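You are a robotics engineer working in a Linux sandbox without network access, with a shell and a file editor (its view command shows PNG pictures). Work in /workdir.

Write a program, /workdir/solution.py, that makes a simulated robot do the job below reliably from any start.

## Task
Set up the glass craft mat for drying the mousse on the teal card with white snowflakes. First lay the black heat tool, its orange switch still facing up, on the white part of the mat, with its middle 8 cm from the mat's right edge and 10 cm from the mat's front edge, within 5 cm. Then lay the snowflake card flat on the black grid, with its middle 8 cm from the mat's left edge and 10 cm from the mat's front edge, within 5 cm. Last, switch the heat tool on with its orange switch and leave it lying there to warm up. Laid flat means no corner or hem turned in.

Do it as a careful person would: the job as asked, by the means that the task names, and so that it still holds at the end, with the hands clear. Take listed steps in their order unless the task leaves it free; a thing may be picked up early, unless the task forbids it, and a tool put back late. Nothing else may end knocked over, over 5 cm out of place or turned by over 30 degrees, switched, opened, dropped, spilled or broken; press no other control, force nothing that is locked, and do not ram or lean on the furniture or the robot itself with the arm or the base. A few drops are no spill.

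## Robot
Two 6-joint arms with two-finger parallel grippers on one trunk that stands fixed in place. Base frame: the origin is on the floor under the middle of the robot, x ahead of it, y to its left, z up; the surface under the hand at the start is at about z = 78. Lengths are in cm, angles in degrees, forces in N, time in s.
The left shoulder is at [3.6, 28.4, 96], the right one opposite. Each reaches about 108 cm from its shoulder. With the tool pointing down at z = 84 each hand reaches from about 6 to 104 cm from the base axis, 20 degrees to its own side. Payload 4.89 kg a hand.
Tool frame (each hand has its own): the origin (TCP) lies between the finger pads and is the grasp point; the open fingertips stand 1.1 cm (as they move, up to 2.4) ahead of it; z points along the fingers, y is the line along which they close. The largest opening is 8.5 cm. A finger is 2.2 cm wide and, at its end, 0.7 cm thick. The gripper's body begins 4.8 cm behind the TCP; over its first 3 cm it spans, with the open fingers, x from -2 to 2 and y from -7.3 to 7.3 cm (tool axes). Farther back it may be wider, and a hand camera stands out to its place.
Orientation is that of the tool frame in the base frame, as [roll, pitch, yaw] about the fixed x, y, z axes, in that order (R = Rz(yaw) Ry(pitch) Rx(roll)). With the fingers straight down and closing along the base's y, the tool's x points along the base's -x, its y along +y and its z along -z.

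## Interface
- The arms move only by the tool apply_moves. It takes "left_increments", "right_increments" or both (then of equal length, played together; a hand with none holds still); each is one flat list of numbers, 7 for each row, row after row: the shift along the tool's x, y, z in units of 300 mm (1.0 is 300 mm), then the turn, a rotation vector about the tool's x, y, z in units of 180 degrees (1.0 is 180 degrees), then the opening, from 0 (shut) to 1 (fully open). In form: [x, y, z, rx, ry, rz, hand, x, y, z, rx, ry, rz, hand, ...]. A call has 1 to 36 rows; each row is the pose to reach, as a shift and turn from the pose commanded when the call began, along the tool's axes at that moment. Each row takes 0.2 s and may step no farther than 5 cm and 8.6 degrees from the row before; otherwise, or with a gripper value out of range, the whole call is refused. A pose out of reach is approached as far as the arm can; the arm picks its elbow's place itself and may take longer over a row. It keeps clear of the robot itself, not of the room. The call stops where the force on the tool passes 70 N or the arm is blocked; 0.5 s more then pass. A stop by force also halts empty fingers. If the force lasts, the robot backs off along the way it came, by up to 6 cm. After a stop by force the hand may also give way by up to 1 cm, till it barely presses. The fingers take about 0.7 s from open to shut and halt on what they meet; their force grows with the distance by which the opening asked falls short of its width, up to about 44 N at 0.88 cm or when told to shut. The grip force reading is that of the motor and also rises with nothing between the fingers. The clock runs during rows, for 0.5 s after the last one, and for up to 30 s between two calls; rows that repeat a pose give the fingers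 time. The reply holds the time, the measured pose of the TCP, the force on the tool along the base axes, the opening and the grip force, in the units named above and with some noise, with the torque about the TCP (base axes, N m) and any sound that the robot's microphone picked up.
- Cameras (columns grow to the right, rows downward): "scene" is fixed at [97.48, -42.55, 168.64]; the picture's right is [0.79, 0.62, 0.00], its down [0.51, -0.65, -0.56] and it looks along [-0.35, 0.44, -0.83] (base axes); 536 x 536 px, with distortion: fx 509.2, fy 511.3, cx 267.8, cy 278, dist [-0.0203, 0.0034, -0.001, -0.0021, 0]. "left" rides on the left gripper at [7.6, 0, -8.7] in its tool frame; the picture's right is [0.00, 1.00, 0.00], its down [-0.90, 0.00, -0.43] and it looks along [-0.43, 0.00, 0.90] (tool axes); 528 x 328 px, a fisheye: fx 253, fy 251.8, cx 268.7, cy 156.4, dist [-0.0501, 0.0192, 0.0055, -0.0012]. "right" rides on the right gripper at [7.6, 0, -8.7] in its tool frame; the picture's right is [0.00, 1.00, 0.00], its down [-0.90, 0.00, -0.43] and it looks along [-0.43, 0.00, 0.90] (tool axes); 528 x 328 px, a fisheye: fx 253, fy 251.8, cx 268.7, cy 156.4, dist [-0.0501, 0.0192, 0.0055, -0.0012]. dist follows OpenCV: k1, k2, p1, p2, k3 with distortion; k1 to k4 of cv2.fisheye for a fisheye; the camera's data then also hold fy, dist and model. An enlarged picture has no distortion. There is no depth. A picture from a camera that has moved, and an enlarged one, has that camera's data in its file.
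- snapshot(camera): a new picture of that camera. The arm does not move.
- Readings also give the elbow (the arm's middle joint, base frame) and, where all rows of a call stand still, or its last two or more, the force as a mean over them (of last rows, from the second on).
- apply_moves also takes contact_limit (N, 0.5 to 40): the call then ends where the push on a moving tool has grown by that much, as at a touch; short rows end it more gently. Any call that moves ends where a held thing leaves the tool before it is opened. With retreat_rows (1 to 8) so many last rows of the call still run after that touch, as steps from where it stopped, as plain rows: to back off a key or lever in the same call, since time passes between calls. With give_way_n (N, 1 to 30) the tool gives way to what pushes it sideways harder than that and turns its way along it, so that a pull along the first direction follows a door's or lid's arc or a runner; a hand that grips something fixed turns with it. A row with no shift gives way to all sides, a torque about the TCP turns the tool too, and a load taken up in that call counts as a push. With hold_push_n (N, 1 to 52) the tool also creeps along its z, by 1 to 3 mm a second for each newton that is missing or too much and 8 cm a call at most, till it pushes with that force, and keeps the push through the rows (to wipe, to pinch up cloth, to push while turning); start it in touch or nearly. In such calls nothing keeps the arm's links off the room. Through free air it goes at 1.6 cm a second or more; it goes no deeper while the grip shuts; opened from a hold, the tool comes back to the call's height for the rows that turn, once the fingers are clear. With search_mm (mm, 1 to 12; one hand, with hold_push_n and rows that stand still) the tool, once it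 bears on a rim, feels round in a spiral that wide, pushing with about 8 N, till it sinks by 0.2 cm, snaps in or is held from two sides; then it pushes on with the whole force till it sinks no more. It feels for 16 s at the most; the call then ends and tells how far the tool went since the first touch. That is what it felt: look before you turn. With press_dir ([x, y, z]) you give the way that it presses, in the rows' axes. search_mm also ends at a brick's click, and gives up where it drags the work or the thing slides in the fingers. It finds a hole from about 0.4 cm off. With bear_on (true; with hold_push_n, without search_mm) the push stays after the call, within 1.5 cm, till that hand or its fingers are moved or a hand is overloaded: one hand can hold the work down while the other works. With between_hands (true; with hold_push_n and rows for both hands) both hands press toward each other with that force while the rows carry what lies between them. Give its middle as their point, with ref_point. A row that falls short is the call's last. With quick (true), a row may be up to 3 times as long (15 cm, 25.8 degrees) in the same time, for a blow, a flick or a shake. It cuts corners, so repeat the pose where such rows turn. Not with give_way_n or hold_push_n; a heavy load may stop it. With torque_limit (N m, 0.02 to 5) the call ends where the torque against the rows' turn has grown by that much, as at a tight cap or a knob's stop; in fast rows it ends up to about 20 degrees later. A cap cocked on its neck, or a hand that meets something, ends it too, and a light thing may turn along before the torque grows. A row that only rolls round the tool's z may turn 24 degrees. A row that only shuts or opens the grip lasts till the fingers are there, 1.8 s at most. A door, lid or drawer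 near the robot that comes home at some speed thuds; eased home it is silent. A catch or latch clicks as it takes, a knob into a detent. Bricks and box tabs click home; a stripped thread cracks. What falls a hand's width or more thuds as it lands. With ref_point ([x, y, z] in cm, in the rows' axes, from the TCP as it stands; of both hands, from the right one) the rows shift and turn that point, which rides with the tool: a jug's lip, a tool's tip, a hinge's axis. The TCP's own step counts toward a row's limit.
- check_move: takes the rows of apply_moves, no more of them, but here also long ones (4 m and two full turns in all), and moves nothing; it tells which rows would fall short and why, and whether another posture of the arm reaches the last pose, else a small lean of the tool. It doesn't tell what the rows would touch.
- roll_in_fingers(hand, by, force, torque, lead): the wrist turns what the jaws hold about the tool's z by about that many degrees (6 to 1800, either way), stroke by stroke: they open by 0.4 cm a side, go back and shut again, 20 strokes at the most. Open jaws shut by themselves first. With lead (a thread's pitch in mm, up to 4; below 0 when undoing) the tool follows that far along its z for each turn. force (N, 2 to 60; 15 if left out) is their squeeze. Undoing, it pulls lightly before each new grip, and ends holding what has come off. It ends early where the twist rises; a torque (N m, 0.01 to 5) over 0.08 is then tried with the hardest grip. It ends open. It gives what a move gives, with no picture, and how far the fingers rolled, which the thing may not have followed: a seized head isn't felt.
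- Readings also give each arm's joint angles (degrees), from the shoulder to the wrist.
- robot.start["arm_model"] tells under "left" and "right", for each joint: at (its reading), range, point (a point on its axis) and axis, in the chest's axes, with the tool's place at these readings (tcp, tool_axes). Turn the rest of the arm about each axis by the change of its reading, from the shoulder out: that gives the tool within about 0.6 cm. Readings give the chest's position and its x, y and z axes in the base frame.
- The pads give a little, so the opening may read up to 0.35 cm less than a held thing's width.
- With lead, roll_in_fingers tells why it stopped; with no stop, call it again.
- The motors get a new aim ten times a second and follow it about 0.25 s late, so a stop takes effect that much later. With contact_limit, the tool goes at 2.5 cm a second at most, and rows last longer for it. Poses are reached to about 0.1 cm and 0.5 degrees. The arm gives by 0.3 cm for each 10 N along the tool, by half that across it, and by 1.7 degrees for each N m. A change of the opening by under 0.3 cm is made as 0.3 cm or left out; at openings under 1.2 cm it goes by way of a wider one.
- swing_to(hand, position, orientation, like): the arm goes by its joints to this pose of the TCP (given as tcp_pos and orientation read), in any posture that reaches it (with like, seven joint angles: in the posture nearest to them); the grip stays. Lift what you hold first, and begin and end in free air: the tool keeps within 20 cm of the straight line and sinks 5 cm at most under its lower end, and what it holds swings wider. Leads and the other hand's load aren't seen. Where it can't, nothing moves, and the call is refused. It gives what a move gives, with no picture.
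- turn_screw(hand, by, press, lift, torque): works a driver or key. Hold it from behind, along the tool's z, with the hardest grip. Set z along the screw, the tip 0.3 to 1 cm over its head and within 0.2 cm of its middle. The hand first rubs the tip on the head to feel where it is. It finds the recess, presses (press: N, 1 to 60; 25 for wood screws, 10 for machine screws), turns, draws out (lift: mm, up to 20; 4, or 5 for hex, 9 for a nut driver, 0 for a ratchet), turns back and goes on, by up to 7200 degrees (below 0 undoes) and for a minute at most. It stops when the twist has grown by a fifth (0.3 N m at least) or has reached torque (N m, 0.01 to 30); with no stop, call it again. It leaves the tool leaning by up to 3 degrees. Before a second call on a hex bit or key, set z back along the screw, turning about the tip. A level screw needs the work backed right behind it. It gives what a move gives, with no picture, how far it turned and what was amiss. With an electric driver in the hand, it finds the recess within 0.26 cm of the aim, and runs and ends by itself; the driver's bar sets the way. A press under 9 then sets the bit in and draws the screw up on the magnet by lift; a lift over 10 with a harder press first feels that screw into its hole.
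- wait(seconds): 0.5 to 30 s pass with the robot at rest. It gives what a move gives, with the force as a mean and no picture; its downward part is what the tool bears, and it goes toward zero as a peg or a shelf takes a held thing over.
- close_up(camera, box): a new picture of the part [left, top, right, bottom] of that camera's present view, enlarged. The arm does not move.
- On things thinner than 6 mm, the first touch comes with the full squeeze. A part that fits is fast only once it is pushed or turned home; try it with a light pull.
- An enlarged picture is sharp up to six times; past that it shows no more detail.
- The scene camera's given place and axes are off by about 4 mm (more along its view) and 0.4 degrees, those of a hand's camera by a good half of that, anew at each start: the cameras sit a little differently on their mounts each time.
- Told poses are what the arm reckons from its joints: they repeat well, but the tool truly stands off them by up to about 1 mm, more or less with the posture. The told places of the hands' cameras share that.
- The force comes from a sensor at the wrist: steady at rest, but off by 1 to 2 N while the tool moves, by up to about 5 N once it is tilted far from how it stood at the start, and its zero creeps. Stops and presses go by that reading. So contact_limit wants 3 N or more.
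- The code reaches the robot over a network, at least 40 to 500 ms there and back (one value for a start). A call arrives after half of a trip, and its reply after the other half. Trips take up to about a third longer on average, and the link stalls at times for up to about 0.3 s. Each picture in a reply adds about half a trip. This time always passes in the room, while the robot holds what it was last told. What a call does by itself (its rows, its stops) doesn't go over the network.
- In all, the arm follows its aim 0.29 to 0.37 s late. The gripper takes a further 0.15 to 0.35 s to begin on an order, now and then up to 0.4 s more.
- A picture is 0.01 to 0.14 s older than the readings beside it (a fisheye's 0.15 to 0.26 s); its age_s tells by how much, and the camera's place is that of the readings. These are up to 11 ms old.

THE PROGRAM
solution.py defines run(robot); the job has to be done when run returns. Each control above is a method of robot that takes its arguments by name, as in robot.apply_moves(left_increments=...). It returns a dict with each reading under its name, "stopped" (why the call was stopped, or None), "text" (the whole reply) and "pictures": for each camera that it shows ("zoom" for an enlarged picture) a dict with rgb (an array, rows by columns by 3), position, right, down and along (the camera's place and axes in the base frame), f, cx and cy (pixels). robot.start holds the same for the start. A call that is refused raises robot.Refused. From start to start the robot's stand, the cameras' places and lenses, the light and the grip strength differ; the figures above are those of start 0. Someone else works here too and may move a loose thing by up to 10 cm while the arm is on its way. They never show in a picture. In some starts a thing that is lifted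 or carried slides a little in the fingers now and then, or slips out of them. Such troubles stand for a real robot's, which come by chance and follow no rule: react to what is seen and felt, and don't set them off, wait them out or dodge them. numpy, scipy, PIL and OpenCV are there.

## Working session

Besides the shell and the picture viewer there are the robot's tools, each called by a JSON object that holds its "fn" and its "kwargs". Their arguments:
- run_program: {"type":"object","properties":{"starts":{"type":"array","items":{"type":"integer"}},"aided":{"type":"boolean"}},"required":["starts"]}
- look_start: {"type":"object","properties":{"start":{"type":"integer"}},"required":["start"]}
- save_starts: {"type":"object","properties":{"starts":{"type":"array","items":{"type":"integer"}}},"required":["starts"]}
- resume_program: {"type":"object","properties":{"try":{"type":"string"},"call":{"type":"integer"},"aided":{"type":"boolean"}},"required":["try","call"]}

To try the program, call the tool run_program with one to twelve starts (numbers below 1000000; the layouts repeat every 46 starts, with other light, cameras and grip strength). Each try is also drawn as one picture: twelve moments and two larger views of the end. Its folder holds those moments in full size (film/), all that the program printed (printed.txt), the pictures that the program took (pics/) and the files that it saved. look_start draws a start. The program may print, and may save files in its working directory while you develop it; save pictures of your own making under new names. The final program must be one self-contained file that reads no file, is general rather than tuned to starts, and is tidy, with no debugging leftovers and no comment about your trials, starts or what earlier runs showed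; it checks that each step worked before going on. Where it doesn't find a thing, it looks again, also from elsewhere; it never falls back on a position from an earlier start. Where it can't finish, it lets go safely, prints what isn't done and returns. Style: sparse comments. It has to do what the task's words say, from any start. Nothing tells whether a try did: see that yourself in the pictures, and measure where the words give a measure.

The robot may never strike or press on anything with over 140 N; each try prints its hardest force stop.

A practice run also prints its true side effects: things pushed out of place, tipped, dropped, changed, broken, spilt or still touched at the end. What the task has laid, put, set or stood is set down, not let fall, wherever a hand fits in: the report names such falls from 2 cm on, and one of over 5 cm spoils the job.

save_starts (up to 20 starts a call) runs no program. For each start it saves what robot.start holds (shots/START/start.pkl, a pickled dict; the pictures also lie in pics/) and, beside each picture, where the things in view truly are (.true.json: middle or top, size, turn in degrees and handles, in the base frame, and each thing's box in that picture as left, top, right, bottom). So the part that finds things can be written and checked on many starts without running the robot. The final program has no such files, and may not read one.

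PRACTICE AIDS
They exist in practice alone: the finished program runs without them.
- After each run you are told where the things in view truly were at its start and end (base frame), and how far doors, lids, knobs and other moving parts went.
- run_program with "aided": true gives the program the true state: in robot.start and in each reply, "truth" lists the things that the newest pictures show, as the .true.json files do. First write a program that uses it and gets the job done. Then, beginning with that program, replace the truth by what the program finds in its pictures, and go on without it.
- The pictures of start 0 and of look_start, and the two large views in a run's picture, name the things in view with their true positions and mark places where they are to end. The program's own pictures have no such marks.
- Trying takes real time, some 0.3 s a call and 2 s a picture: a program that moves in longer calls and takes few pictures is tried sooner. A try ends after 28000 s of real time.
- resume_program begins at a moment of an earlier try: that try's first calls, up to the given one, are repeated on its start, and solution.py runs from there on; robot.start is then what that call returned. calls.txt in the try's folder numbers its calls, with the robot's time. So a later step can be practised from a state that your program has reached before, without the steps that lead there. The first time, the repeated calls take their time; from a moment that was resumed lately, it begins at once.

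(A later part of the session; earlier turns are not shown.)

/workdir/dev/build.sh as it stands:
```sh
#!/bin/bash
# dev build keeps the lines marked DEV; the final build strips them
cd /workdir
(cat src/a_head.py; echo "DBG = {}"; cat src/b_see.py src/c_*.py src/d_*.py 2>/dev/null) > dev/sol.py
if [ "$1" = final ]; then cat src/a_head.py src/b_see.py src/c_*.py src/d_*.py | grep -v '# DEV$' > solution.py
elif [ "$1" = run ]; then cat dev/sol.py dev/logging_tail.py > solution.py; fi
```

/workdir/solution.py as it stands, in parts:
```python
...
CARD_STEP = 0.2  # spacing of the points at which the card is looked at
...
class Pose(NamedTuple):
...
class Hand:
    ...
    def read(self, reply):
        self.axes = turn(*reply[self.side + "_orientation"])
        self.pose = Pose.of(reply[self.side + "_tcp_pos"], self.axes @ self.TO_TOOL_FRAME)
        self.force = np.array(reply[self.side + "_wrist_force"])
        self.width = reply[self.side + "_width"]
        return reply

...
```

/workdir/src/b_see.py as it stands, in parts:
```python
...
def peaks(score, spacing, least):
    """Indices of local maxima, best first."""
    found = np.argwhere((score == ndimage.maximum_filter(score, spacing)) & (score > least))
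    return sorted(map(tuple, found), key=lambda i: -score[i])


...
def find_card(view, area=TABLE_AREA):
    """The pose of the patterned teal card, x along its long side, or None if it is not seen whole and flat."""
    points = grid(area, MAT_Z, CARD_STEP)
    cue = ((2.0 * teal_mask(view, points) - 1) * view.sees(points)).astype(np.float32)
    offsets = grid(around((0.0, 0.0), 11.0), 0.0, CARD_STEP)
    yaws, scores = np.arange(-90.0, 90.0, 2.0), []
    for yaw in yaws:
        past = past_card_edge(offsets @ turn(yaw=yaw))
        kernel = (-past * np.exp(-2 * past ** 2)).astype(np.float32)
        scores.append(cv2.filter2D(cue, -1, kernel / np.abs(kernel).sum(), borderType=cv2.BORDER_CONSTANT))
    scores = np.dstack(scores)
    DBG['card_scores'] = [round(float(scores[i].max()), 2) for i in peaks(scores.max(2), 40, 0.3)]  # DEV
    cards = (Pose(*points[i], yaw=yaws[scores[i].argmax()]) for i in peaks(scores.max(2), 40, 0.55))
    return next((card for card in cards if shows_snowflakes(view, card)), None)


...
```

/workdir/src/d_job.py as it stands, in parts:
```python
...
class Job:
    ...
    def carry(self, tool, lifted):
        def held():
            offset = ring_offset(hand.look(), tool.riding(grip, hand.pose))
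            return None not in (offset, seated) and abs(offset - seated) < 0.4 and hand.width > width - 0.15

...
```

{"fn": "run_program", "kwargs": {"starts": [207,35,24,33,208,209]}}

```text
start 207: the program ran to its end; ended at 146 s after 94 calls; force stops 0; side effects: none; picture: runs/041_start207/film.png
truly, at the start (base frame, cm): heat tool middle [74.7, -11.9, 81.3], turned 46.0 degrees; white mixing field top [75.8, -29.6, 78.7], turned -89.0 degrees; teal snowflake card middle [81.6, 0.6, 78.7], its own corners [[72.9, 2.1, 78.7], [82.3, -8.3, 78.8], [90.3, -1.0, 78.7], [80.9, 9.4, 78.7]], 100% lying open; black grid top [75.3, 17.4, 78.7], turned -89.0 degrees; heat tool switch middle [72.3, -14.4, 84.1], turned to -0.0 degrees (shut 0.0, open 14.0); craft spatula middle [51.3, -14.3, 78.6], turned 1.0 degrees; plain teal card middle [69.6, 34.4, 78.0], its own corners [[63.7, 40.9, 78.0], [64.8, 27.0, 78.0], [75.6, 27.8, 78.0], [74.5, 41.8, 78.0]], 100% lying open
truly, at the end (base frame, cm): heat tool middle [76.0, -27.3, 81.3], turned -9.0 degrees; white mixing field top [75.8, -29.6, 78.7], turned -89.0 degrees; teal snowflake card middle [75.1, 16.7, 78.7], its own corners [[68.3, 11.1, 78.7], [82.3, 11.5, 78.7], [81.9, 22.3, 78.7], [68.0, 21.9, 78.7]], 100% lying open; black grid top [75.3, 17.4, 78.7], turned -89.0 degrees; heat tool switch middle [72.6, -26.9, 84.1], turned to 14.0 degrees (shut 0.0, open 14.0); wire stand middle [76.5, -32.0, 81.1], turned to 0.0 degrees (shut 0.0, open 65.0); right tape strip middle [79.6, -15.5, 78.9], turned -85.0 degrees; heat tool cord middle [71.6, -43.7, 78.8]; pearl mousse jar middle [88.8, -21.4, 80.2], turned -14.0 degrees; plain teal card middle [69.6, 34.4, 78.0],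 its own corners [[63.7, 40.9, 78.0], [64.8, 27.0, 78.0], [75.6, 27.8, 78.0], [74.5, 41.8, 78.0]], 100% lying open; left tape strip middle [74.6, -2.4, 78.9], turned -85.0 degrees; snowflake stencil middle [78.4, -8.1, 78.7], turned -79.0 degrees; white card middle [83.1, 35.0, 78.0], its own corners [[78.3, 42.4, 78.0], [77.2, 28.4, 78.0], [88.0, 27.6, 78.0], [89.1, 41.6, 78.0]], 100% lying open; pearl jar lid middle [96.8, -30.1, 79.4], turned -89.0 degrees; craft spatula middle [51.3, -14.3, 78.6], turned 1.0 degrees; glass craft mat middle [83.9, -4.9, 78.3], turned -89.0 degrees
truly, parts that move: heat tool switch turns from 0 (shut) to 14 (open) degrees: -0 at the start, -0 to 14 on the way, 14 at the end; wire stand turns from 0 (shut) to 65 (open) degrees: 0 at the start, 0 to 0 on the way, 0 at the end

start 35: the program ran to its end; ended at 178 s after 92 calls; force stops 0; side effects: none; picture: runs/041_start35/film.png
truly, at the start (base frame, cm): heat tool middle [75.3, -21.5, 81.3], turned 40.0 degrees; white mixing field top [74.4, -39.2, 78.7], turned -96.0 degrees; teal snowflake card middle [83.6, -9.9, 78.7], its own corners [[75.2, -7.4, 78.7], [83.3, -18.8, 78.8], [92.1, -12.5, 78.7], [83.9, -1.1, 78.7]], 100% lying open; black grid top [79.2, 7.5, 78.7], turned -96.0 degrees; heat tool switch middle [72.6, -23.7, 84.1], turned to -0.0 degrees (shut 0.0, open 14.0); craft spatula middle [51.8, -21.3, 78.6], turned -6.0 degrees; plain teal card middle [75.5, 25.0, 78.0], its own corners [[70.4, 32.2, 78.0], [69.9, 18.2, 78.0], [80.7, 17.8, 78.0], [81.1, 31.8, 78.0]], 100% lying open; heat tool cord middle [73.3, -54.6, 78.8]; wire stand middle [79.1, -24.3, 81.3], turned to 0.0 degrees (shut 0.0, open 65.0); right tape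 strip middle [78.9, -27.3, 78.9], turned -96.0 degrees
truly, at the end (base frame, cm): heat tool middle [74.6, -37.2, 81.3], turned -16.0 degrees; white mixing field top [74.4, -39.2, 78.7], turned -96.0 degrees; teal snowflake card middle [79.0, 6.6, 78.7], its own corners [[71.4, 2.0, 78.7], [85.4, 0.5, 78.7], [86.5, 11.2, 78.7], [72.6, 12.8, 78.7]], 100% lying open; black grid top [79.2, 7.5, 78.7], turned -96.0 degrees; heat tool switch middle [71.2, -36.4, 84.1], turned to 14.0 degrees (shut 0.0, open 14.0); wire stand middle [74.5, -41.9, 81.1], turned to 0.0 degrees (shut 0.0, open 65.0); right tape strip middle [78.9, -27.3, 78.9], turned -96.0 degrees; heat tool cord middle [69.0, -53.1, 78.8]; pearl mousse jar middle [88.3, -32.6, 80.2], turned -21.0 degrees; plain teal card middle [75.5, 25.0, 78.0], its own corners [[70.4, 32.2, 78.0], [69.9, 18.2, 78.0], [80.7, 17.8, 78.0], [81.1, 31.8, 78.0]], 100% lying open; snowflake stencil middle [79.1, -19.7, 78.7], turned -89.0 degrees; left tape strip middle [76.4, -13.4, 78.9], turned -96.0 degrees; white card middle [89.0, 24.1, 78.0], its own corners [[85.0, 32.0, 78.0], [82.4, 18.3, 78.0], [93.0, 16.2, 78.0], [95.6, 30.0, 78.0]], 100% lying open; craft spatula middle [51.8, -21.3, 78.6], turned -6.0 degrees; far tape strip middle [87.9, -18.5, 78.9], turned -96.0 degrees; pearl jar lid middle [95.2, -42.1, 79.4], turned -96.0 degrees
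truly, parts that move: heat tool switch turns from 0 (shut) to 14 (open) degrees: -0 at the start, -0 to 14 on the way, 14 at the end; wire stand turns from 0 (shut) to 65 (open) degrees: 0 at the start, 0 to 0 on the way, 0 at the end

start 24: the program ran to its end; ended at 152 s after 75 calls; force stops 0; side effects: none; picture: runs/041_start24/film.png
truly, at the start (base frame, cm): heat tool middle [76.1, -3.4, 81.3], turned 49.0 degrees; white mixing field top [78.1, -21.0, 78.7], turned -86.0 degrees; teal snowflake card middle [82.3, 9.4, 78.7], its own corners [[73.5, 10.5, 78.7], [83.5, 0.7, 78.8], [91.1, 8.3, 78.7], [81.1, 18.2, 78.7]], 100% lying open; black grid top [75.1, 25.9, 78.7], turned -86.0 degrees; heat tool switch middle [73.8, -6.0, 84.1], turned to -0.0 degrees (shut 0.0, open 14.0); craft spatula middle [52.8, -7.1, 78.6], turned 4.0 degrees
truly, at the end (base frame, cm): heat tool middle [78.4, -18.7, 81.3], turned -6.0 degrees; white mixing field top [78.1, -21.0, 78.7], turned -86.0 degrees; teal snowflake card middle [74.6, 25.3, 78.7], its own corners [[68.0, 19.5, 78.7], [81.9, 20.3, 78.7], [81.3, 31.1, 78.7], [67.4, 30.3, 78.7]], 100% lying open; black grid top [75.1, 25.9, 78.7], turned -86.0 degrees; heat tool switch middle [74.9, -18.4, 84.1], turned to 14.0 degrees (shut 0.0, open 14.0); wire stand middle [79.1, -23.3, 81.1], turned to 0.0 degrees (shut 0.0, open 65.0); right tape strip middle [80.6, -8.5, 78.9], turned -86.0 degrees; heat tool cord middle [75.4, -35.6, 78.8]; pearl mousse jar middle [90.7, -12.1, 80.2], turned -11.0 degrees; plain teal card middle [68.5, 42.5, 78.0], its own corners [[62.2, 48.7, 78.0], [64.0, 34.9, 78.0], [74.7, 36.3, 78.0], [72.9, 50.2, 78.0]], 100% lying open; snowflake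 stencil middle [79.5, -1.0, 78.7], turned -80.0 degrees; left tape strip middle [75.7, 4.8, 78.9], turned -86.0 degrees; white card middle [81.9, 43.9, 78.0], its own corners [[76.6, 51.0, 78.0], [76.3, 37.0, 78.0], [87.1, 36.8, 78.0], [87.4, 50.8, 78.0]], 100% lying open; far tape strip middle [88.0, 1.7, 78.9], turned -86.0 degrees; craft spatula middle [52.8, -7.1, 78.6], turned 4.0 degrees; pearl jar lid middle [99.1, -20.3, 79.4], turned -86.0 degrees
truly, parts that move: heat tool switch turns from 0 (shut) to 14 (open) degrees: -0 at the start, -0 to 14 on the way, 14 at the end; wire stand turns from 0 (shut) to 65 (open) degrees: 0 at the start, 0 to 0 on the way, 0 at the end

start 33: the program ran to its end; ended at 131 s after 75 calls; force stops 0; side effects: none; picture: runs/041_start33/film.png
truly, at the start (base frame, cm): heat tool middle [72.3, -9.9, 81.3], turned 49.0 degrees; white mixing field top [74.2, -27.6, 78.7], turned -87.0 degrees; teal snowflake card middle [78.7, 2.8, 78.7], its own corners [[69.9, 4.0, 78.7], [79.7, -6.0, 78.8], [87.4, 1.6, 78.7], [77.6, 11.6, 78.7]], 100% lying open; black grid top [71.6, 19.4, 78.7], turned -87.0 degrees; heat tool switch middle [70.0, -12.6, 84.1], turned to -0.0 degrees (shut 0.0, open 14.0); craft spatula middle [49.0, -13.5, 78.6], turned 3.0 degrees; wire stand middle [76.5, -12.1, 81.3], turned to 0.0 degrees (shut 0.0, open 65.0); right tape strip middle [76.8, -15.1, 78.9], turned -87.0 degrees; heat tool cord middle [75.6, -42.9, 78.8]; snowflake stencil middle [75.8, -7.6, 78.7], turned -80.0 degrees; plain teal card middle [65.1, 36.0, 78.0], its own corners [[58.9, 42.3, 78.0], [60.6, 28.4, 78.0], [71.3, 29.8, 78.0], [69.6, 43.7, 78.0]], 100% lying open; left tape strip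 middle [72.1, -1.8, 78.9], turned -87.0 degrees; pearl mousse jar middle [86.9, -18.8, 80.2], turned -12.0 degrees
truly, at the end (base frame, cm): heat tool middle [74.4, -25.8, 81.3], turned -6.0 degrees; white mixing field top [74.2, -27.6, 78.7], turned -87.0 degrees; teal snowflake card middle [71.0, 18.3, 78.7], its own corners [[64.3, 12.6, 78.7], [78.3, 13.3, 78.7], [77.7, 24.1, 78.7], [63.7, 23.4, 78.7]], 100% lying open; black grid top [71.6, 19.4, 78.7], turned -87.0 degrees; heat tool switch middle [70.9, -25.6, 84.1], turned to 14.0 degrees (shut 0.0, open 14.0); wire stand middle [75.1, -30.4, 81.1], turned to 0.0 degrees (shut 0.0, open 65.0); right tape strip middle [76.8, -15.1, 78.9], turned -87.0 degrees; heat tool cord middle [71.4, -42.4, 78.8]; pearl mousse jar middle [86.9, -18.8, 80.2], turned -12.0 degrees; plain teal card middle [65.1, 36.0, 78.0], its own corners [[58.9, 42.3, 78.0], [60.6, 28.4, 78.0], [71.3, 29.8, 78.0], [69.6, 43.7, 78.0]], 100% lying open; snowflake stencil middle [75.8, -7.6, 78.7], turned -80.0 degrees; left tape strip middle [72.1, -1.8, 78.9], turned -87.0 degrees; white card middle [78.5, 37.3, 78.0], its own corners [[73.4, 44.5, 78.0], [72.9, 30.5, 78.0], [83.7, 30.1, 78.0], [84.2, 44.1, 78.0]], 100% lying open; far tape strip middle [84.3, -5.0, 78.9], turned -87.0 degrees; pearl jar lid middle [95.2, -27.1, 79.4], turned -87.0 degrees; craft spatula middle [49.0, -13.5, 78.6], turned 3.0 degrees
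truly, parts that move: heat tool switch turns from 0 (shut) to 14 (open) degrees: -0 at the start, -0 to 14 on the way, 14 at the end; wire stand turns from 0 (shut) to 65 (open) degrees: 0 at the start, 0 to 0 on the way, 0 at the end

start 208: the program ran to its end; ended at 105 s after 73 calls; force stops 0; side effects: none; picture: runs/041_start208/film.png
truly, at the start (base frame, cm): heat tool middle [76.1, -3.4, 81.3], turned 49.0 degrees; white mixing field top [78.1, -21.0, 78.7], turned -86.0 degrees; teal snowflake card middle [82.3, 9.4, 78.7], its own corners [[73.5, 10.5, 78.7], [83.5, 0.7, 78.8], [91.1, 8.3, 78.7], [81.1, 18.2, 78.7]], 100% lying open; black grid top [75.1, 25.9, 78.7], turned -86.0 degrees; heat tool switch middle [73.8, -6.0, 84.1], turned to -0.0 degrees (shut 0.0, open 14.0); craft spatula middle [52.8, -7.1, 78.6], turned 4.0 degrees; plain teal card middle [68.5, 42.5, 78.0], its own corners [[62.2, 48.7, 78.0], [64.0, 34.9, 78.0], [74.7, 36.3, 78.0], [72.9, 50.2, 78.0]], 100% lying open; wire stand middle [80.3, -5.5, 81.3], turned to 0.0 degrees (shut 0.0, open 65.0); right tape strip middle [80.6, -8.5, 78.9], turned -86.0 degrees; snowflake stencil middle [79.5, -1.0, 78.7], turned -80.0 degrees
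truly, at the end (base frame, cm): heat tool middle [77.8, -19.1, 81.3], turned -5.0 degrees; white mixing field top [78.1, -21.0, 78.7], turned -86.0 degrees; teal snowflake card middle [75.0, 25.2, 78.7], its own corners [[68.5, 19.2, 78.7], [82.5, 20.5, 78.7], [81.5, 31.2, 78.7], [67.5, 30.0, 78.7]], 100% lying open; black grid top [75.1, 25.9, 78.7], turned -86.0 degrees; heat tool switch middle [74.3, -18.9, 84.1], turned to 14.0 degrees (shut 0.0, open 14.0); wire stand middle [78.5, -23.7, 81.1], turned to 0.0 degrees (shut 0.0, open 65.0); right tape strip middle [80.6, -8.5, 78.9], turned -86.0 degrees; heat tool cord middle [75.0, -35.7, 78.8]; pearl mousse jar middle [90.7, -12.1, 80.2], turned -11.0 degrees; plain teal card middle [68.5, 42.5, 78.0], its own corners [[62.2, 48.7, 78.0], [64.0, 34.9, 78.0], [74.7, 36.3, 78.0], [72.9, 50.2, 78.0]], 100% lying open; snowflake stencil middle [79.5, -1.0, 78.7], turned -80.0 degrees; left tape strip middle [75.7, 4.8, 78.9], turned -86.0 degrees; white card middle [81.9, 43.9, 78.0], its own corners [[76.6, 51.0, 78.0], [76.3, 37.0, 78.0], [87.1, 36.8, 78.0], [87.4, 50.8, 78.0]], 100% lying open; craft spatula middle [52.8, -7.1, 78.6], turned 4.0 degrees; far tape strip middle [88.0, 1.7, 78.9], turned -86.0 degrees; glass craft mat middle [84.8, 4.1, 78.3], turned -86.0 degrees
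truly, parts that move: heat tool switch turns from 0 (shut) to 14 (open) degrees: -0 at the start, -0 to 14 on the way, 14 at the end; wire stand turns from 0 (shut) to 65 (open) degrees: 0 at the start, 0 to 0 on the way, 0 at the end

start 209: the program ran to its end; ended at 120 s after 77 calls; force stops 0; side effects: none; picture: runs/041_start209/film.png
truly, at the start (base frame, cm): heat tool middle [71.0, -13.3, 81.3], turned 47.0 degrees; white mixing field top [72.3, -31.0, 78.7], turned -89.0 degrees; teal snowflake card middle [77.8, -0.8, 78.7], its own corners [[69.1, 0.7, 78.7], [78.6, -9.6, 78.8], [86.5, -2.3, 78.7], [77.0, 8.0, 78.7]], 100% lying open; black grid top [71.3, 16.0, 78.7], turned -89.0 degrees; heat tool switch middle [68.6, -15.9, 84.1], turned to -0.0 degrees (shut 0.0, open 14.0); craft spatula middle [47.6, -16.0, 78.6], turned 1.0 degrees; plain teal card middle [65.4, 32.9, 78.0], its own corners [[59.4, 39.3, 78.0], [60.6, 25.4, 78.0], [71.4, 26.4, 78.0], [70.1, 40.3, 78.0]], 100% lying open
truly, at the end (base frame, cm): heat tool middle [72.6, -28.9, 81.3], turned -8.0 degrees; white mixing field top [72.3, -31.0, 78.7], turned -89.0 degrees; teal snowflake card middle [71.1, 15.3, 78.7], its own corners [[64.3, 9.6, 78.7], [78.3, 10.2, 78.7], [77.8, 21.0, 78.7], [63.8, 20.3, 78.7]], 100% lying open; black grid top [71.3, 16.0, 78.7], turned -89.0 degrees; heat tool switch middle [69.1, -28.5, 84.1], turned to 14.0 degrees (shut 0.0, open 14.0); wire stand middle [73.1, -33.5, 81.1], turned to 0.0 degrees (shut 0.0, open 65.0); right tape strip middle [75.3, -18.7, 78.9], turned -89.0 degrees; heat tool cord middle [68.9, -45.5, 78.8]; pearl mousse jar middle [85.2, -22.7, 80.2], turned -14.0 degrees; plain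 teal card middle [65.4, 32.9, 78.0], its own corners [[59.4, 39.3, 78.0], [60.6, 25.4, 78.0], [71.4, 26.4, 78.0], [70.1, 40.3, 78.0]], 100% lying open; snowflake stencil middle [74.5, -11.1, 78.7], turned -82.0 degrees; left tape strip middle [71.0, -5.2, 78.9], turned -89.0 degrees; white card middle [78.9, 33.6, 78.0], its own corners [[73.9, 41.0, 78.0], [73.0, 27.0, 78.0], [83.8, 26.3, 78.0], [84.7, 40.3, 78.0]], 100% lying open; far tape strip middle [83.1, -8.8, 78.9], turned -89.0 degrees; pearl jar lid middle [93.3, -31.3, 79.4], turned -89.0 degrees; craft spatula middle [47.6, -16.0, 78.6], turned 1.0 degrees
truly, parts that move: heat tool switch turns from 0 (shut) to 14 (open) degrees: -0 at the start, -0 to 14 on the way, 14 at the end; wire stand turns from 0 (shut) to 65 (open) degrees: 0 at the start, 0 to 0 on the way, 0 at the end
```

```bash
cd /workdir && for d in 041_start207 041_start35; do echo == $d; grep -E " R |ring_offset|find_tool" runs/$d/log.txt | sed -E "s/\{'contact_limit': ([0-9.]+)\}/cl\1/; s/STOP stopped in (row [0-9]+).* was a/STOP \1/; s/# ring_offset/ro/; s/None//" | cut -c1-130 | sed -n 5,40p; done
```

```text
== 041_start207
   # find_tool [74.6, -12.06, 81.3, -0.15, 0.0, 46.06] [0.16, 0.12, [0.16, 0.04, 0.0]] 
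9 R 4 [72.57, -14.22, 87.76] [-180.0, 0.0, -134.0] F [-0.3, -0.5, 0.0] w 6.84 0.0    t 13.1
10 R 16 [72.5, -14.21, 81.21] [-180.0, 0.0, -134.0] F [0.1, 0.3, 0.1] w 6.84 0.0 cl6.0   t 17.1
   ro 0.08  
12 R 3 [72.5, -14.21, 81.22] [180.0, 0.0, -134.1] F [0.4, 0.4, 0.5] w 5.17 37.6    t 19.4
   ro 0.1  
14 R 7 [70.01, -16.78, 83.93] [180.0, -0.2, -134.0] F [0.3, -0.3, -3.6] w 5.17 38.9    t 22.0
   ro -0.2  
16 R 8 [69.74, -18.78, 84.09] [179.6, 0.3, -144.8] F [0.2, -0.1, -2.8] w 5.17 38.6 cl3.0   t 24.7
   ro -0.26  
18 R 8 [69.45, -20.18, 84.36] [-179.9, 0.4, -152.8] F [0.7, -0.5, 2.5] w 4.77 20.9 cl3.0 STOP row 6  t 26.9
   ro -0.84  
20 R 13 [69.44, -20.17, 84.36] [-180.0, 0.3, -152.8] F [-0.2, 0.2, -0.8] w 4.77 25.9 cl7.0 STOP row 3  t 28.6
21 R 13 [69.44, -20.17, 84.39] [-180.0, 0.3, -152.8] F [0.0, 0.1, -0.8] w 4.71 25.6 cl7.0 STOP row 3  t 29.8
22 R 3 [69.44, -20.17, 84.4] [-180.0, 0.3, -152.8] F [0.0, 0.3, 0.4] w 6.76 0.0    t 31.9
23 R 7 [69.45, -20.16, 88.34] [-180.0, 0.3, -152.8] F [0.1, -0.1, -0.1] w 6.76 0.0    t 34.1
24 R 4 [69.48, -20.17, 90.71] [-180.0, 0.3, -152.8] F [0.0, 0.5, -0.6] w 6.76 0.0    t 35.7
   # find_tool [73.09, -17.79, 81.3, -2.02, 0.0, 33.31] [0.15, 0.11, [0.15, 0.02, 0.01]] 
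26 R 3 [70.53, -19.4, 90.71] [179.7, 0.0, -146.4] F [-0.1, -0.2, 0.1] w 6.76 0.0    t 37.9
   # find_tool [73.12, -17.78, 81.3, -1.94, 0.0, 33.26] [0.17, 0.12, [0.17, 0.01, 0.01]] 
28 R 4 [70.65, -19.47, 87.73] [-179.6, 0.0, -146.9] F [-0.2, -0.1, 1.1] w 6.76 0.0    t 40.1
29 R 16 [70.62, -19.44, 81.2] [179.7, -0.1, -146.9] F [-0.4, -0.1, 0.3] w 6.76 0.0 cl6.0   t 44.3
   ro 0.06  
31 R 3 [70.62, -19.44, 81.22] [179.7, -0.1, -146.9] F [0.2, -0.1, 0.5] w 5.17 39.6    t 46.6
   ro 0.04  
33 R 5 [70.62, -19.45, 83.98] [179.6, -0.2, -146.9] F [-0.1, -0.5, -3.2] w 5.17 39.3    t 48.8
   ro 0.04  
35 R 8 [69.8, -21.27, 83.98] [179.9, 0.0, -157.1] F [0.6, 0.3, -3.3] w 5.17 39.5 cl3.0   t 51.5
   ro 0.02  
37 R 8 [69.1, -23.18, 84.03] [179.7, 0.0, -168.0] F [0.1, 0.2, -3.5] w 5.17 39.3 cl3.0   t 54.4
   ro 0.04  
39 R 8 [68.39, -24.88, 84.04] [179.7, -0.3, -178.5] F [0.2, 0.0, -3.1] w 5.17 39.8 cl3.0   t 57.1
   ro 0.04  
41 R 8 [67.94, -26.81, 84.01] [179.6, 0.1, 170.6] F [0.6, 0.2, -3.0] w 5.17 39.3 cl3.0   t 59.9
   ro 0.04  
43 R 5 [70.4, -26.75, 83.99] [179.6, 0.1, 170.6] F [0.2, 0.2, -3.5] w 5.17 38.7 cl3.0   t 62.4
== 041_start35
   # find_tool [75.09, -21.76, 81.3, 1.53, 0.0, 40.8] [0.16, 0.12, [0.17, 0.01, -0.01]] 
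9 R 4 [72.9, -23.72, 87.72] [179.9, 0.0, -139.4] F [0.1, -0.3, 0.3] w 6.84 0.0    t 16.2
10 R 16 [72.78, -23.74, 81.18] [179.9, 0.0, -139.3] F [0.5, -0.1, 0.2] w 6.84 0.1 cl6.0   t 20.6
   ro 0.02  
12 R 3 [72.79, -23.74, 81.19] [179.9, 0.0, -139.4] F [0.3, 0.1, 0.2] w 5.15 29.8    t 23.7
   ro 0.04  
14 R 7 [70.14, -26.05, 84.0] [179.9, -0.2, -139.3] F [0.2, 0.3, -2.9] w 5.15 31.5    t 27.2
   ro -0.34  
16 R 8 [69.35, -28.05, 83.99] [-179.9, 0.4, -150.7] F [0.2, 0.3, -2.9] w 5.15 31.1 cl3.0   t 30.8
   ro -0.38  
18 R 12 [69.34, -28.07, 82.65] [-179.8, 0.5, -150.6] F [0.5, 0.1, -2.0] w 5.15 31.4 cl7.0 STOP row 8  t 34.2
19 R 7 [69.35, -28.07, 82.66] [-179.8, 0.4, -150.6] F [0.6, 0.0, -1.8] w 5.15 31.1 cl7.0 STOP row 3  t 35.9
20 R 3 [69.35, -28.07, 82.67] [-179.8, 0.4, -150.6] F [0.3, -0.1, -0.2] w 6.8 0.0    t 38.0
21 R 6 [69.34, -28.07, 86.62] [-179.8, 0.4, -150.6] F [0.4, 0.2, -0.3] w 6.84 0.0    t 40.3
22 R 5 [69.35, -28.05, 90.69] [-179.8, 0.4, -150.6] F [0.1, 0.3, 0.0] w 6.8 0.1    t 42.5
   # find_tool [72.7, -26.3, 81.3, 0.58, 0.0, 29.97] [0.16, 0.11, [0.16, -0.0, -0.01]] 
24 R 4 [70.07, -27.81, 87.74] [-179.8, -0.1, -150.1] F [-0.1, -0.6, 0.3] w 6.8 0.0    t 45.6
25 R 16 [70.16, -27.76, 81.17] [179.6, -0.1, -150.1] F [0.1, -0.3, 0.2] w 6.8 0.0 cl6.0   t 50.0
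   ro 0.02  
27 R 3 [70.16, -27.76, 81.18] [179.6, -0.1, -150.1] F [0.5, -0.5, 0.0] w 5.15 30.5    t 53.2
   ro 0.04  
29 R 5 [70.09, -27.76, 83.97] [179.6, -0.3, -150.1] F [0.0, -0.1, -2.9] w 5.15 30.0    t 56.1
   ro 0.1  
31 R 7 [69.5, -29.39, 83.98] [179.6, 0.1, -158.8] F [0.0, 0.2, -3.1] w 5.15 30.0 cl3.0   t 59.4
   ro 0.12  
33 R 7 [68.87, -31.01, 83.99] [179.9, -0.1, -168.8] F [0.1, -0.5, -3.0] w 5.15 30.4 cl3.0   t 62.7
   ro 0.1  
35 R 7 [68.27, -32.62, 84.0] [179.4, -0.3, -177.7] F [-0.1, 0.1, -3.0] w 5.15 30.3 cl3.0   t 66.0
   ro 0.08  
37 R 7 [67.85, -34.18, 83.93] [179.3, 0.3, 173.2] F [-0.3, -0.1, -2.8] w 5.15 30.3 cl3.0   t 69.3
   ro 0.08  
39 R 7 [67.49, -35.87, 83.98] [180.0, -0.2, 163.7] F [0.1, 0.0, -3.1] w 5.15 29.8 cl3.0   t 72.7
   ro 0.06  
41 R 4 [69.43, -35.99, 83.96] [179.7, 0.0, 163.8] F [-0.4, -0.2, -3.5] w 5.15 30.4 cl3.0   t 75.7
   ro 0.08  
43 R 5 [71.38, -36.23, 84.01] [179.7, -0.1, 164.3] F [-0.1, -0.2, -3.5] w 5.15 29.8 cl3.0   t 78.9
```

```bash
cd /workdir && python - <<'EOF'
import glob,re
for d in sorted(glob.glob('runs/02[4-6]_*')+glob.glob('runs/035_*')+glob.glob('runs/041_*')):
    w=None; seq=[]; out=[]
    for l in open(d+'/log.txt'):
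        t=l.split()
        if t[1]=='R':
            w=float(l.split(' w ')[1].split()[0])
            if not 4<w<6 and seq: out.append(seq); seq=[]
        elif t[1]=='ring_offset' and 4<w<6: seq.append(float(t[2]) if t[2]!='None' else -9)
    print(d[5:],[(round(min(s)-s[0],2),round(max(s)-s[0],2)) for s in out],end='; ')
EOF
```

```text
024_start19 [(-0.04, 0.02)]; 024_start20 [(-0.02, 0.14)]; 024_start21 [(0.0, 0.06)]; 024_start32 [(0.0, 0.34)]; 025_start23 [(-0.04, 0.18)]; 025_start24 [(0.0, 0.5), (0.0, 0.44), (-1.54, 0.0), (-1.58, 0.0), (0.0, 0.22)]; 025_start25 [(-0.04, 0.02)]; 025_start26 [(0.0, 0.04)]; 025_start27 [(0.0, 0.16)]; 025_start28 [(-0.02, 0.04)]; 025_start29 [(-0.04, 0.04)]; 025_start30 [(-0.02, 0.18)]; 025_start31 [(-0.04, 0.16)]; 025_start33 [(-1.56, 0.02), (-0.02, 0.04)]; 025_start34 [(-0.04, 0.02)]; 025_start35 [(-1.86, 0.0), (-0.06, 0.0)]; 026_start36 [(-0.06, 0.0)]; 026_start37 [(-0.04, 0.02)]; 026_start38 [(-0.04, 0.02)]; 026_start40 [(-0.04, 0.04)]; 026_start41 [(0.0, 0.24)]; 026_start42 [(-0.04, 0.04)]; 026_start43 [(-1.7, 0.0), (-0.06, 0.02)]; 026_start44 [(-0.02, 0.04)]; 026_start45 [(0.0, 0.06)]; 026_start46 [(-0.04, 0.02)]; 026_start47 [(-0.02, 0.04)]; 026_start48 [(0.0, 0.06)]; 035_start200 [(0.0, 0.04)]; 035_start201 [(0.0, 0.3)]; 035_start202 [(-0.02, 0.08)]; 035_start203 [(-0.02, 0.02)]; 035_start204 [(-0.04, 0.04)]; 035_start205 [(-0.02, 0.04)]; 035_start206 [(-0.04, 0.02)]; 035_start207 [(-1.62, 0.0), (-0.04, 0.04)]; 041_start207 [(-0.94, 0.0), (-0.04, 0.0)]; 041_start208 [(0.0, 0.08)]; 041_start209 [(0.0, 0.04)]; 041_start24 [(-0.04, 0.04)]; 041_start33 [(0.0, 0.06)]; 041_start35 [(-0.42, 0.0), (0.0, 0.08)]; 
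```

```bash
cd /workdir && python - <<'EOF'
p='src/d_job.py'
s=open(p).read()
s=s.replace("abs(offset - seated) < 0.4 and","-0.16 < offset - seated < 0.4 and")
s=s.replace('''        def held():
''','''        def held():  # the ring shifts back as the tool sinks in the fingers, and forward as its nozzle droops
''')
open(p,'w').write(s)
p='src/b_see.py'
s=open(p).read()
s=s.replace('''    cards = (Pose(*points[i], yaw=yaws[scores[i].argmax()]) for i in peaks(scores.max(2), 40, 0.55))
''','''    cards = (Pose(*points[i], yaw=yaws[scores[i].argmax()])
             for i in peaks(scores.max(2), round(8 / CARD_STEP), 0.55))
''')
open(p,'w').write(s)
EOF
dev/build.sh final; python - <<'EOF'
import ast,re
s=open('/workdir/solution.py').read(); t=ast.parse(s)
print(len(s.splitlines()),'lines; longest',max(map(len,s.splitlines())))
print('leftovers',re.findall(r'DBG|DEV|truth|open\(|_log',s))
names=[n.name for n in ast.walk(t) if isinstance(n,(ast.FunctionDef,ast.ClassDef))]
names+=[x.id for n in t.body if isinstance(n,ast.Assign) for tt in n.targets for x in ast.walk(tt) if isinstance(x,ast.Name)]
names+=[(a.asname or a.name) for n in t.body if isinstance(n,(ast.Import,ast.ImportFrom)) for a in n.names]
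print('unused',[n for n in names if len(re.findall(r'\b'+n+r'\b',s))<2])
import builtins,symtable
def walk(st,g):
    for sy in st.get_symbols():
        if sy.is_global() and sy.get_name() not in g and not hasattr(builtins,sy.get_name()): print('undefined',sy.get_name(),st.get_name())
    for c in st.get_children(): walk(c,g)
st=symtable.symtable(s,'s','exec'); walk(st,{x.get_name() for x in st.get_symbols() if x.is_assigned() or x.is_imported() or x.is_namespace()})
EOF
grep -n '#' solution.py; sed -n '/^def tealness/,/- moving/p' solution.py; cp solution.py dev/final_v2.py; rm -rf src_v2; cp -r src src_v2; md5sum solution.py
```

```text
706 lines; longest 117
leftovers []
unused ['run']
13:TABLE_AREA = (35.0, 120.0, -70.0, 60.0)  # x from, x to, y from, y to
18:CARD_STEP = 0.2  # spacing of the points at which the card is looked at
21:# The heat tool's own frame: origin at its middle, x toward the nozzle, z through the switch.
28:GRIP = np.array([-3.0, 0.0, -0.1])  # as near to the middle as the wire stand allows
29:OUTLINE = np.array([(x, 0.0, 2.6) for x in np.linspace(-7.8, 7.2, 7)]  # circles: x, y, radius
32:WIDEST, OPEN, NARROW, SQUEEZE = 8.5, 6.8, 5.0, 4.2  # finger openings
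98:# ---------------------------------------------------------------- seeing
401:# ---------------------------------------------------------------- moving
464:# ---------------------------------------------------------------- the job
529:    # ------------------------------------------------------------ heat tool
537:        for back in [3.5] + 7 * [0.0] + [None]:  # the first lift also takes the nozzle off the wet card
549:        jars = self.jars = [jar for jar in self.jars if clearance([tool], [jar]) > -2.0]  # not its own round end
579:        def held():  # the ring shifts back as the tool sinks in the fingers, and forward as its nozzle droops
596:    # ------------------------------------------------------------ card
655:    # ------------------------------------------------------------ switch
def tealness(view, points):
    red, green, blue = np.moveaxis(view.sample(view.rgb, points), -1, 0)
    return (green - red - 2 * np.maximum(blue - green - 5, 0)) / (green + 40)


def teal_mask(view, points):
    """Teal, with the snowflakes filled in."""
    mask = cv2.morphologyEx((tealness(view, points) > 0.09).astype(np.uint8), cv2.MORPH_OPEN, disc(1))
    return ndimage.binary_fill_holes(cv2.morphologyEx(mask, cv2.MORPH_CLOSE, disc(1.0 / CARD_STEP)))


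def card_face(margin, step=CARD_STEP):
    x, y = CARD_SIZE / 2 + margin
    return grid((-x, x, -y, y), 0.0, step)


def past_card_edge(spots):
    return (np.abs(spots[..., :2]) - CARD_SIZE / 2).max(-1)


def card_is_at(view, card):
    """Whether the part of the card that is in view agrees with the pose."""
    spots = card_face(3.0)
    seen, teal, past = view.sees(card.at(spots)), teal_mask(view, card.at(spots)), past_card_edge(spots)
    on, off = teal[seen & (past < -0.7)], teal[seen & (past > 0.7) & (past < 2.0)]
    return on.size > 100 and on.mean() > 0.8 and off.sum() <= 0.15 * off.size


def shows_snowflakes(view, card):
    face = card.at(card_face(-1.0))
    teal = view.sees(face) & teal_mask(view, face)
    if teal.mean() < 0.9:
        return False
    low, high = np.percentile(tealness(view, face)[teal], [10, 90])
    return low < 0.38 * high


def find_card(view, area=TABLE_AREA):
    """The pose of the patterned teal card, x along its long side, or None if it is not seen whole and flat."""
    points = grid(area, MAT_Z, CARD_STEP)
    cue = ((2.0 * teal_mask(view, points) - 1) * view.sees(points)).astype(np.float32)
    offsets = grid(around((0.0, 0.0), 11.0), 0.0, CARD_STEP)
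    yaws, scores = np.arange(-90.0, 90.0, 2.0), []
    for yaw in yaws:
        past = past_card_edge(offsets @ turn(yaw=yaw))
        kernel = (-past * np.exp(-2 * past ** 2)).astype(np.float32)
        scores.append(cv2.filter2D(cue, -1, kernel / np.abs(kernel).sum(), borderType=cv2.BORDER_CONSTANT))
    scores = np.dstack(scores)
    cards = (Pose(*points[i], yaw=yaws[scores[i].argmax()])
             for i in peaks(scores.max(2), round(8 / CARD_STEP), 0.55))
    return next((card for card in cards if shows_snowflakes(view, card)), None)


def bare_spot(view, card, yaw, near):
    """A point on the card, close to the given one, about which both fingertips meet little mousse."""
    step = 0.1
    face = card.at(card_face(-1.6, step))
    teal = tealness(view, face)
    bare = ndimage.gaussian_filter(teal / np.maximum(ndimage.maximum_filter(teal, round(2.5 / step)), 0.05), 3)
    tip = (turn(yaw=yaw - card.yaw) @ (0.0, (NARROW + FINGER_THICKNESS) / 2, 0.0))[:2] / step
    merit = np.minimum(*(ndimage.shift(bare, side * tip, order=1, cval=-1.0) for side in (-1, 1)))
    merit -= 0.02 * ((face - near) ** 2).sum(-1)
    return face[np.unravel_index(merit.argmax(), merit.shape)]


# ---------------------------------------------------------------- moving
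6ba17bcb9dcc3c2ad9dcd396e996b40b  solution.py
```

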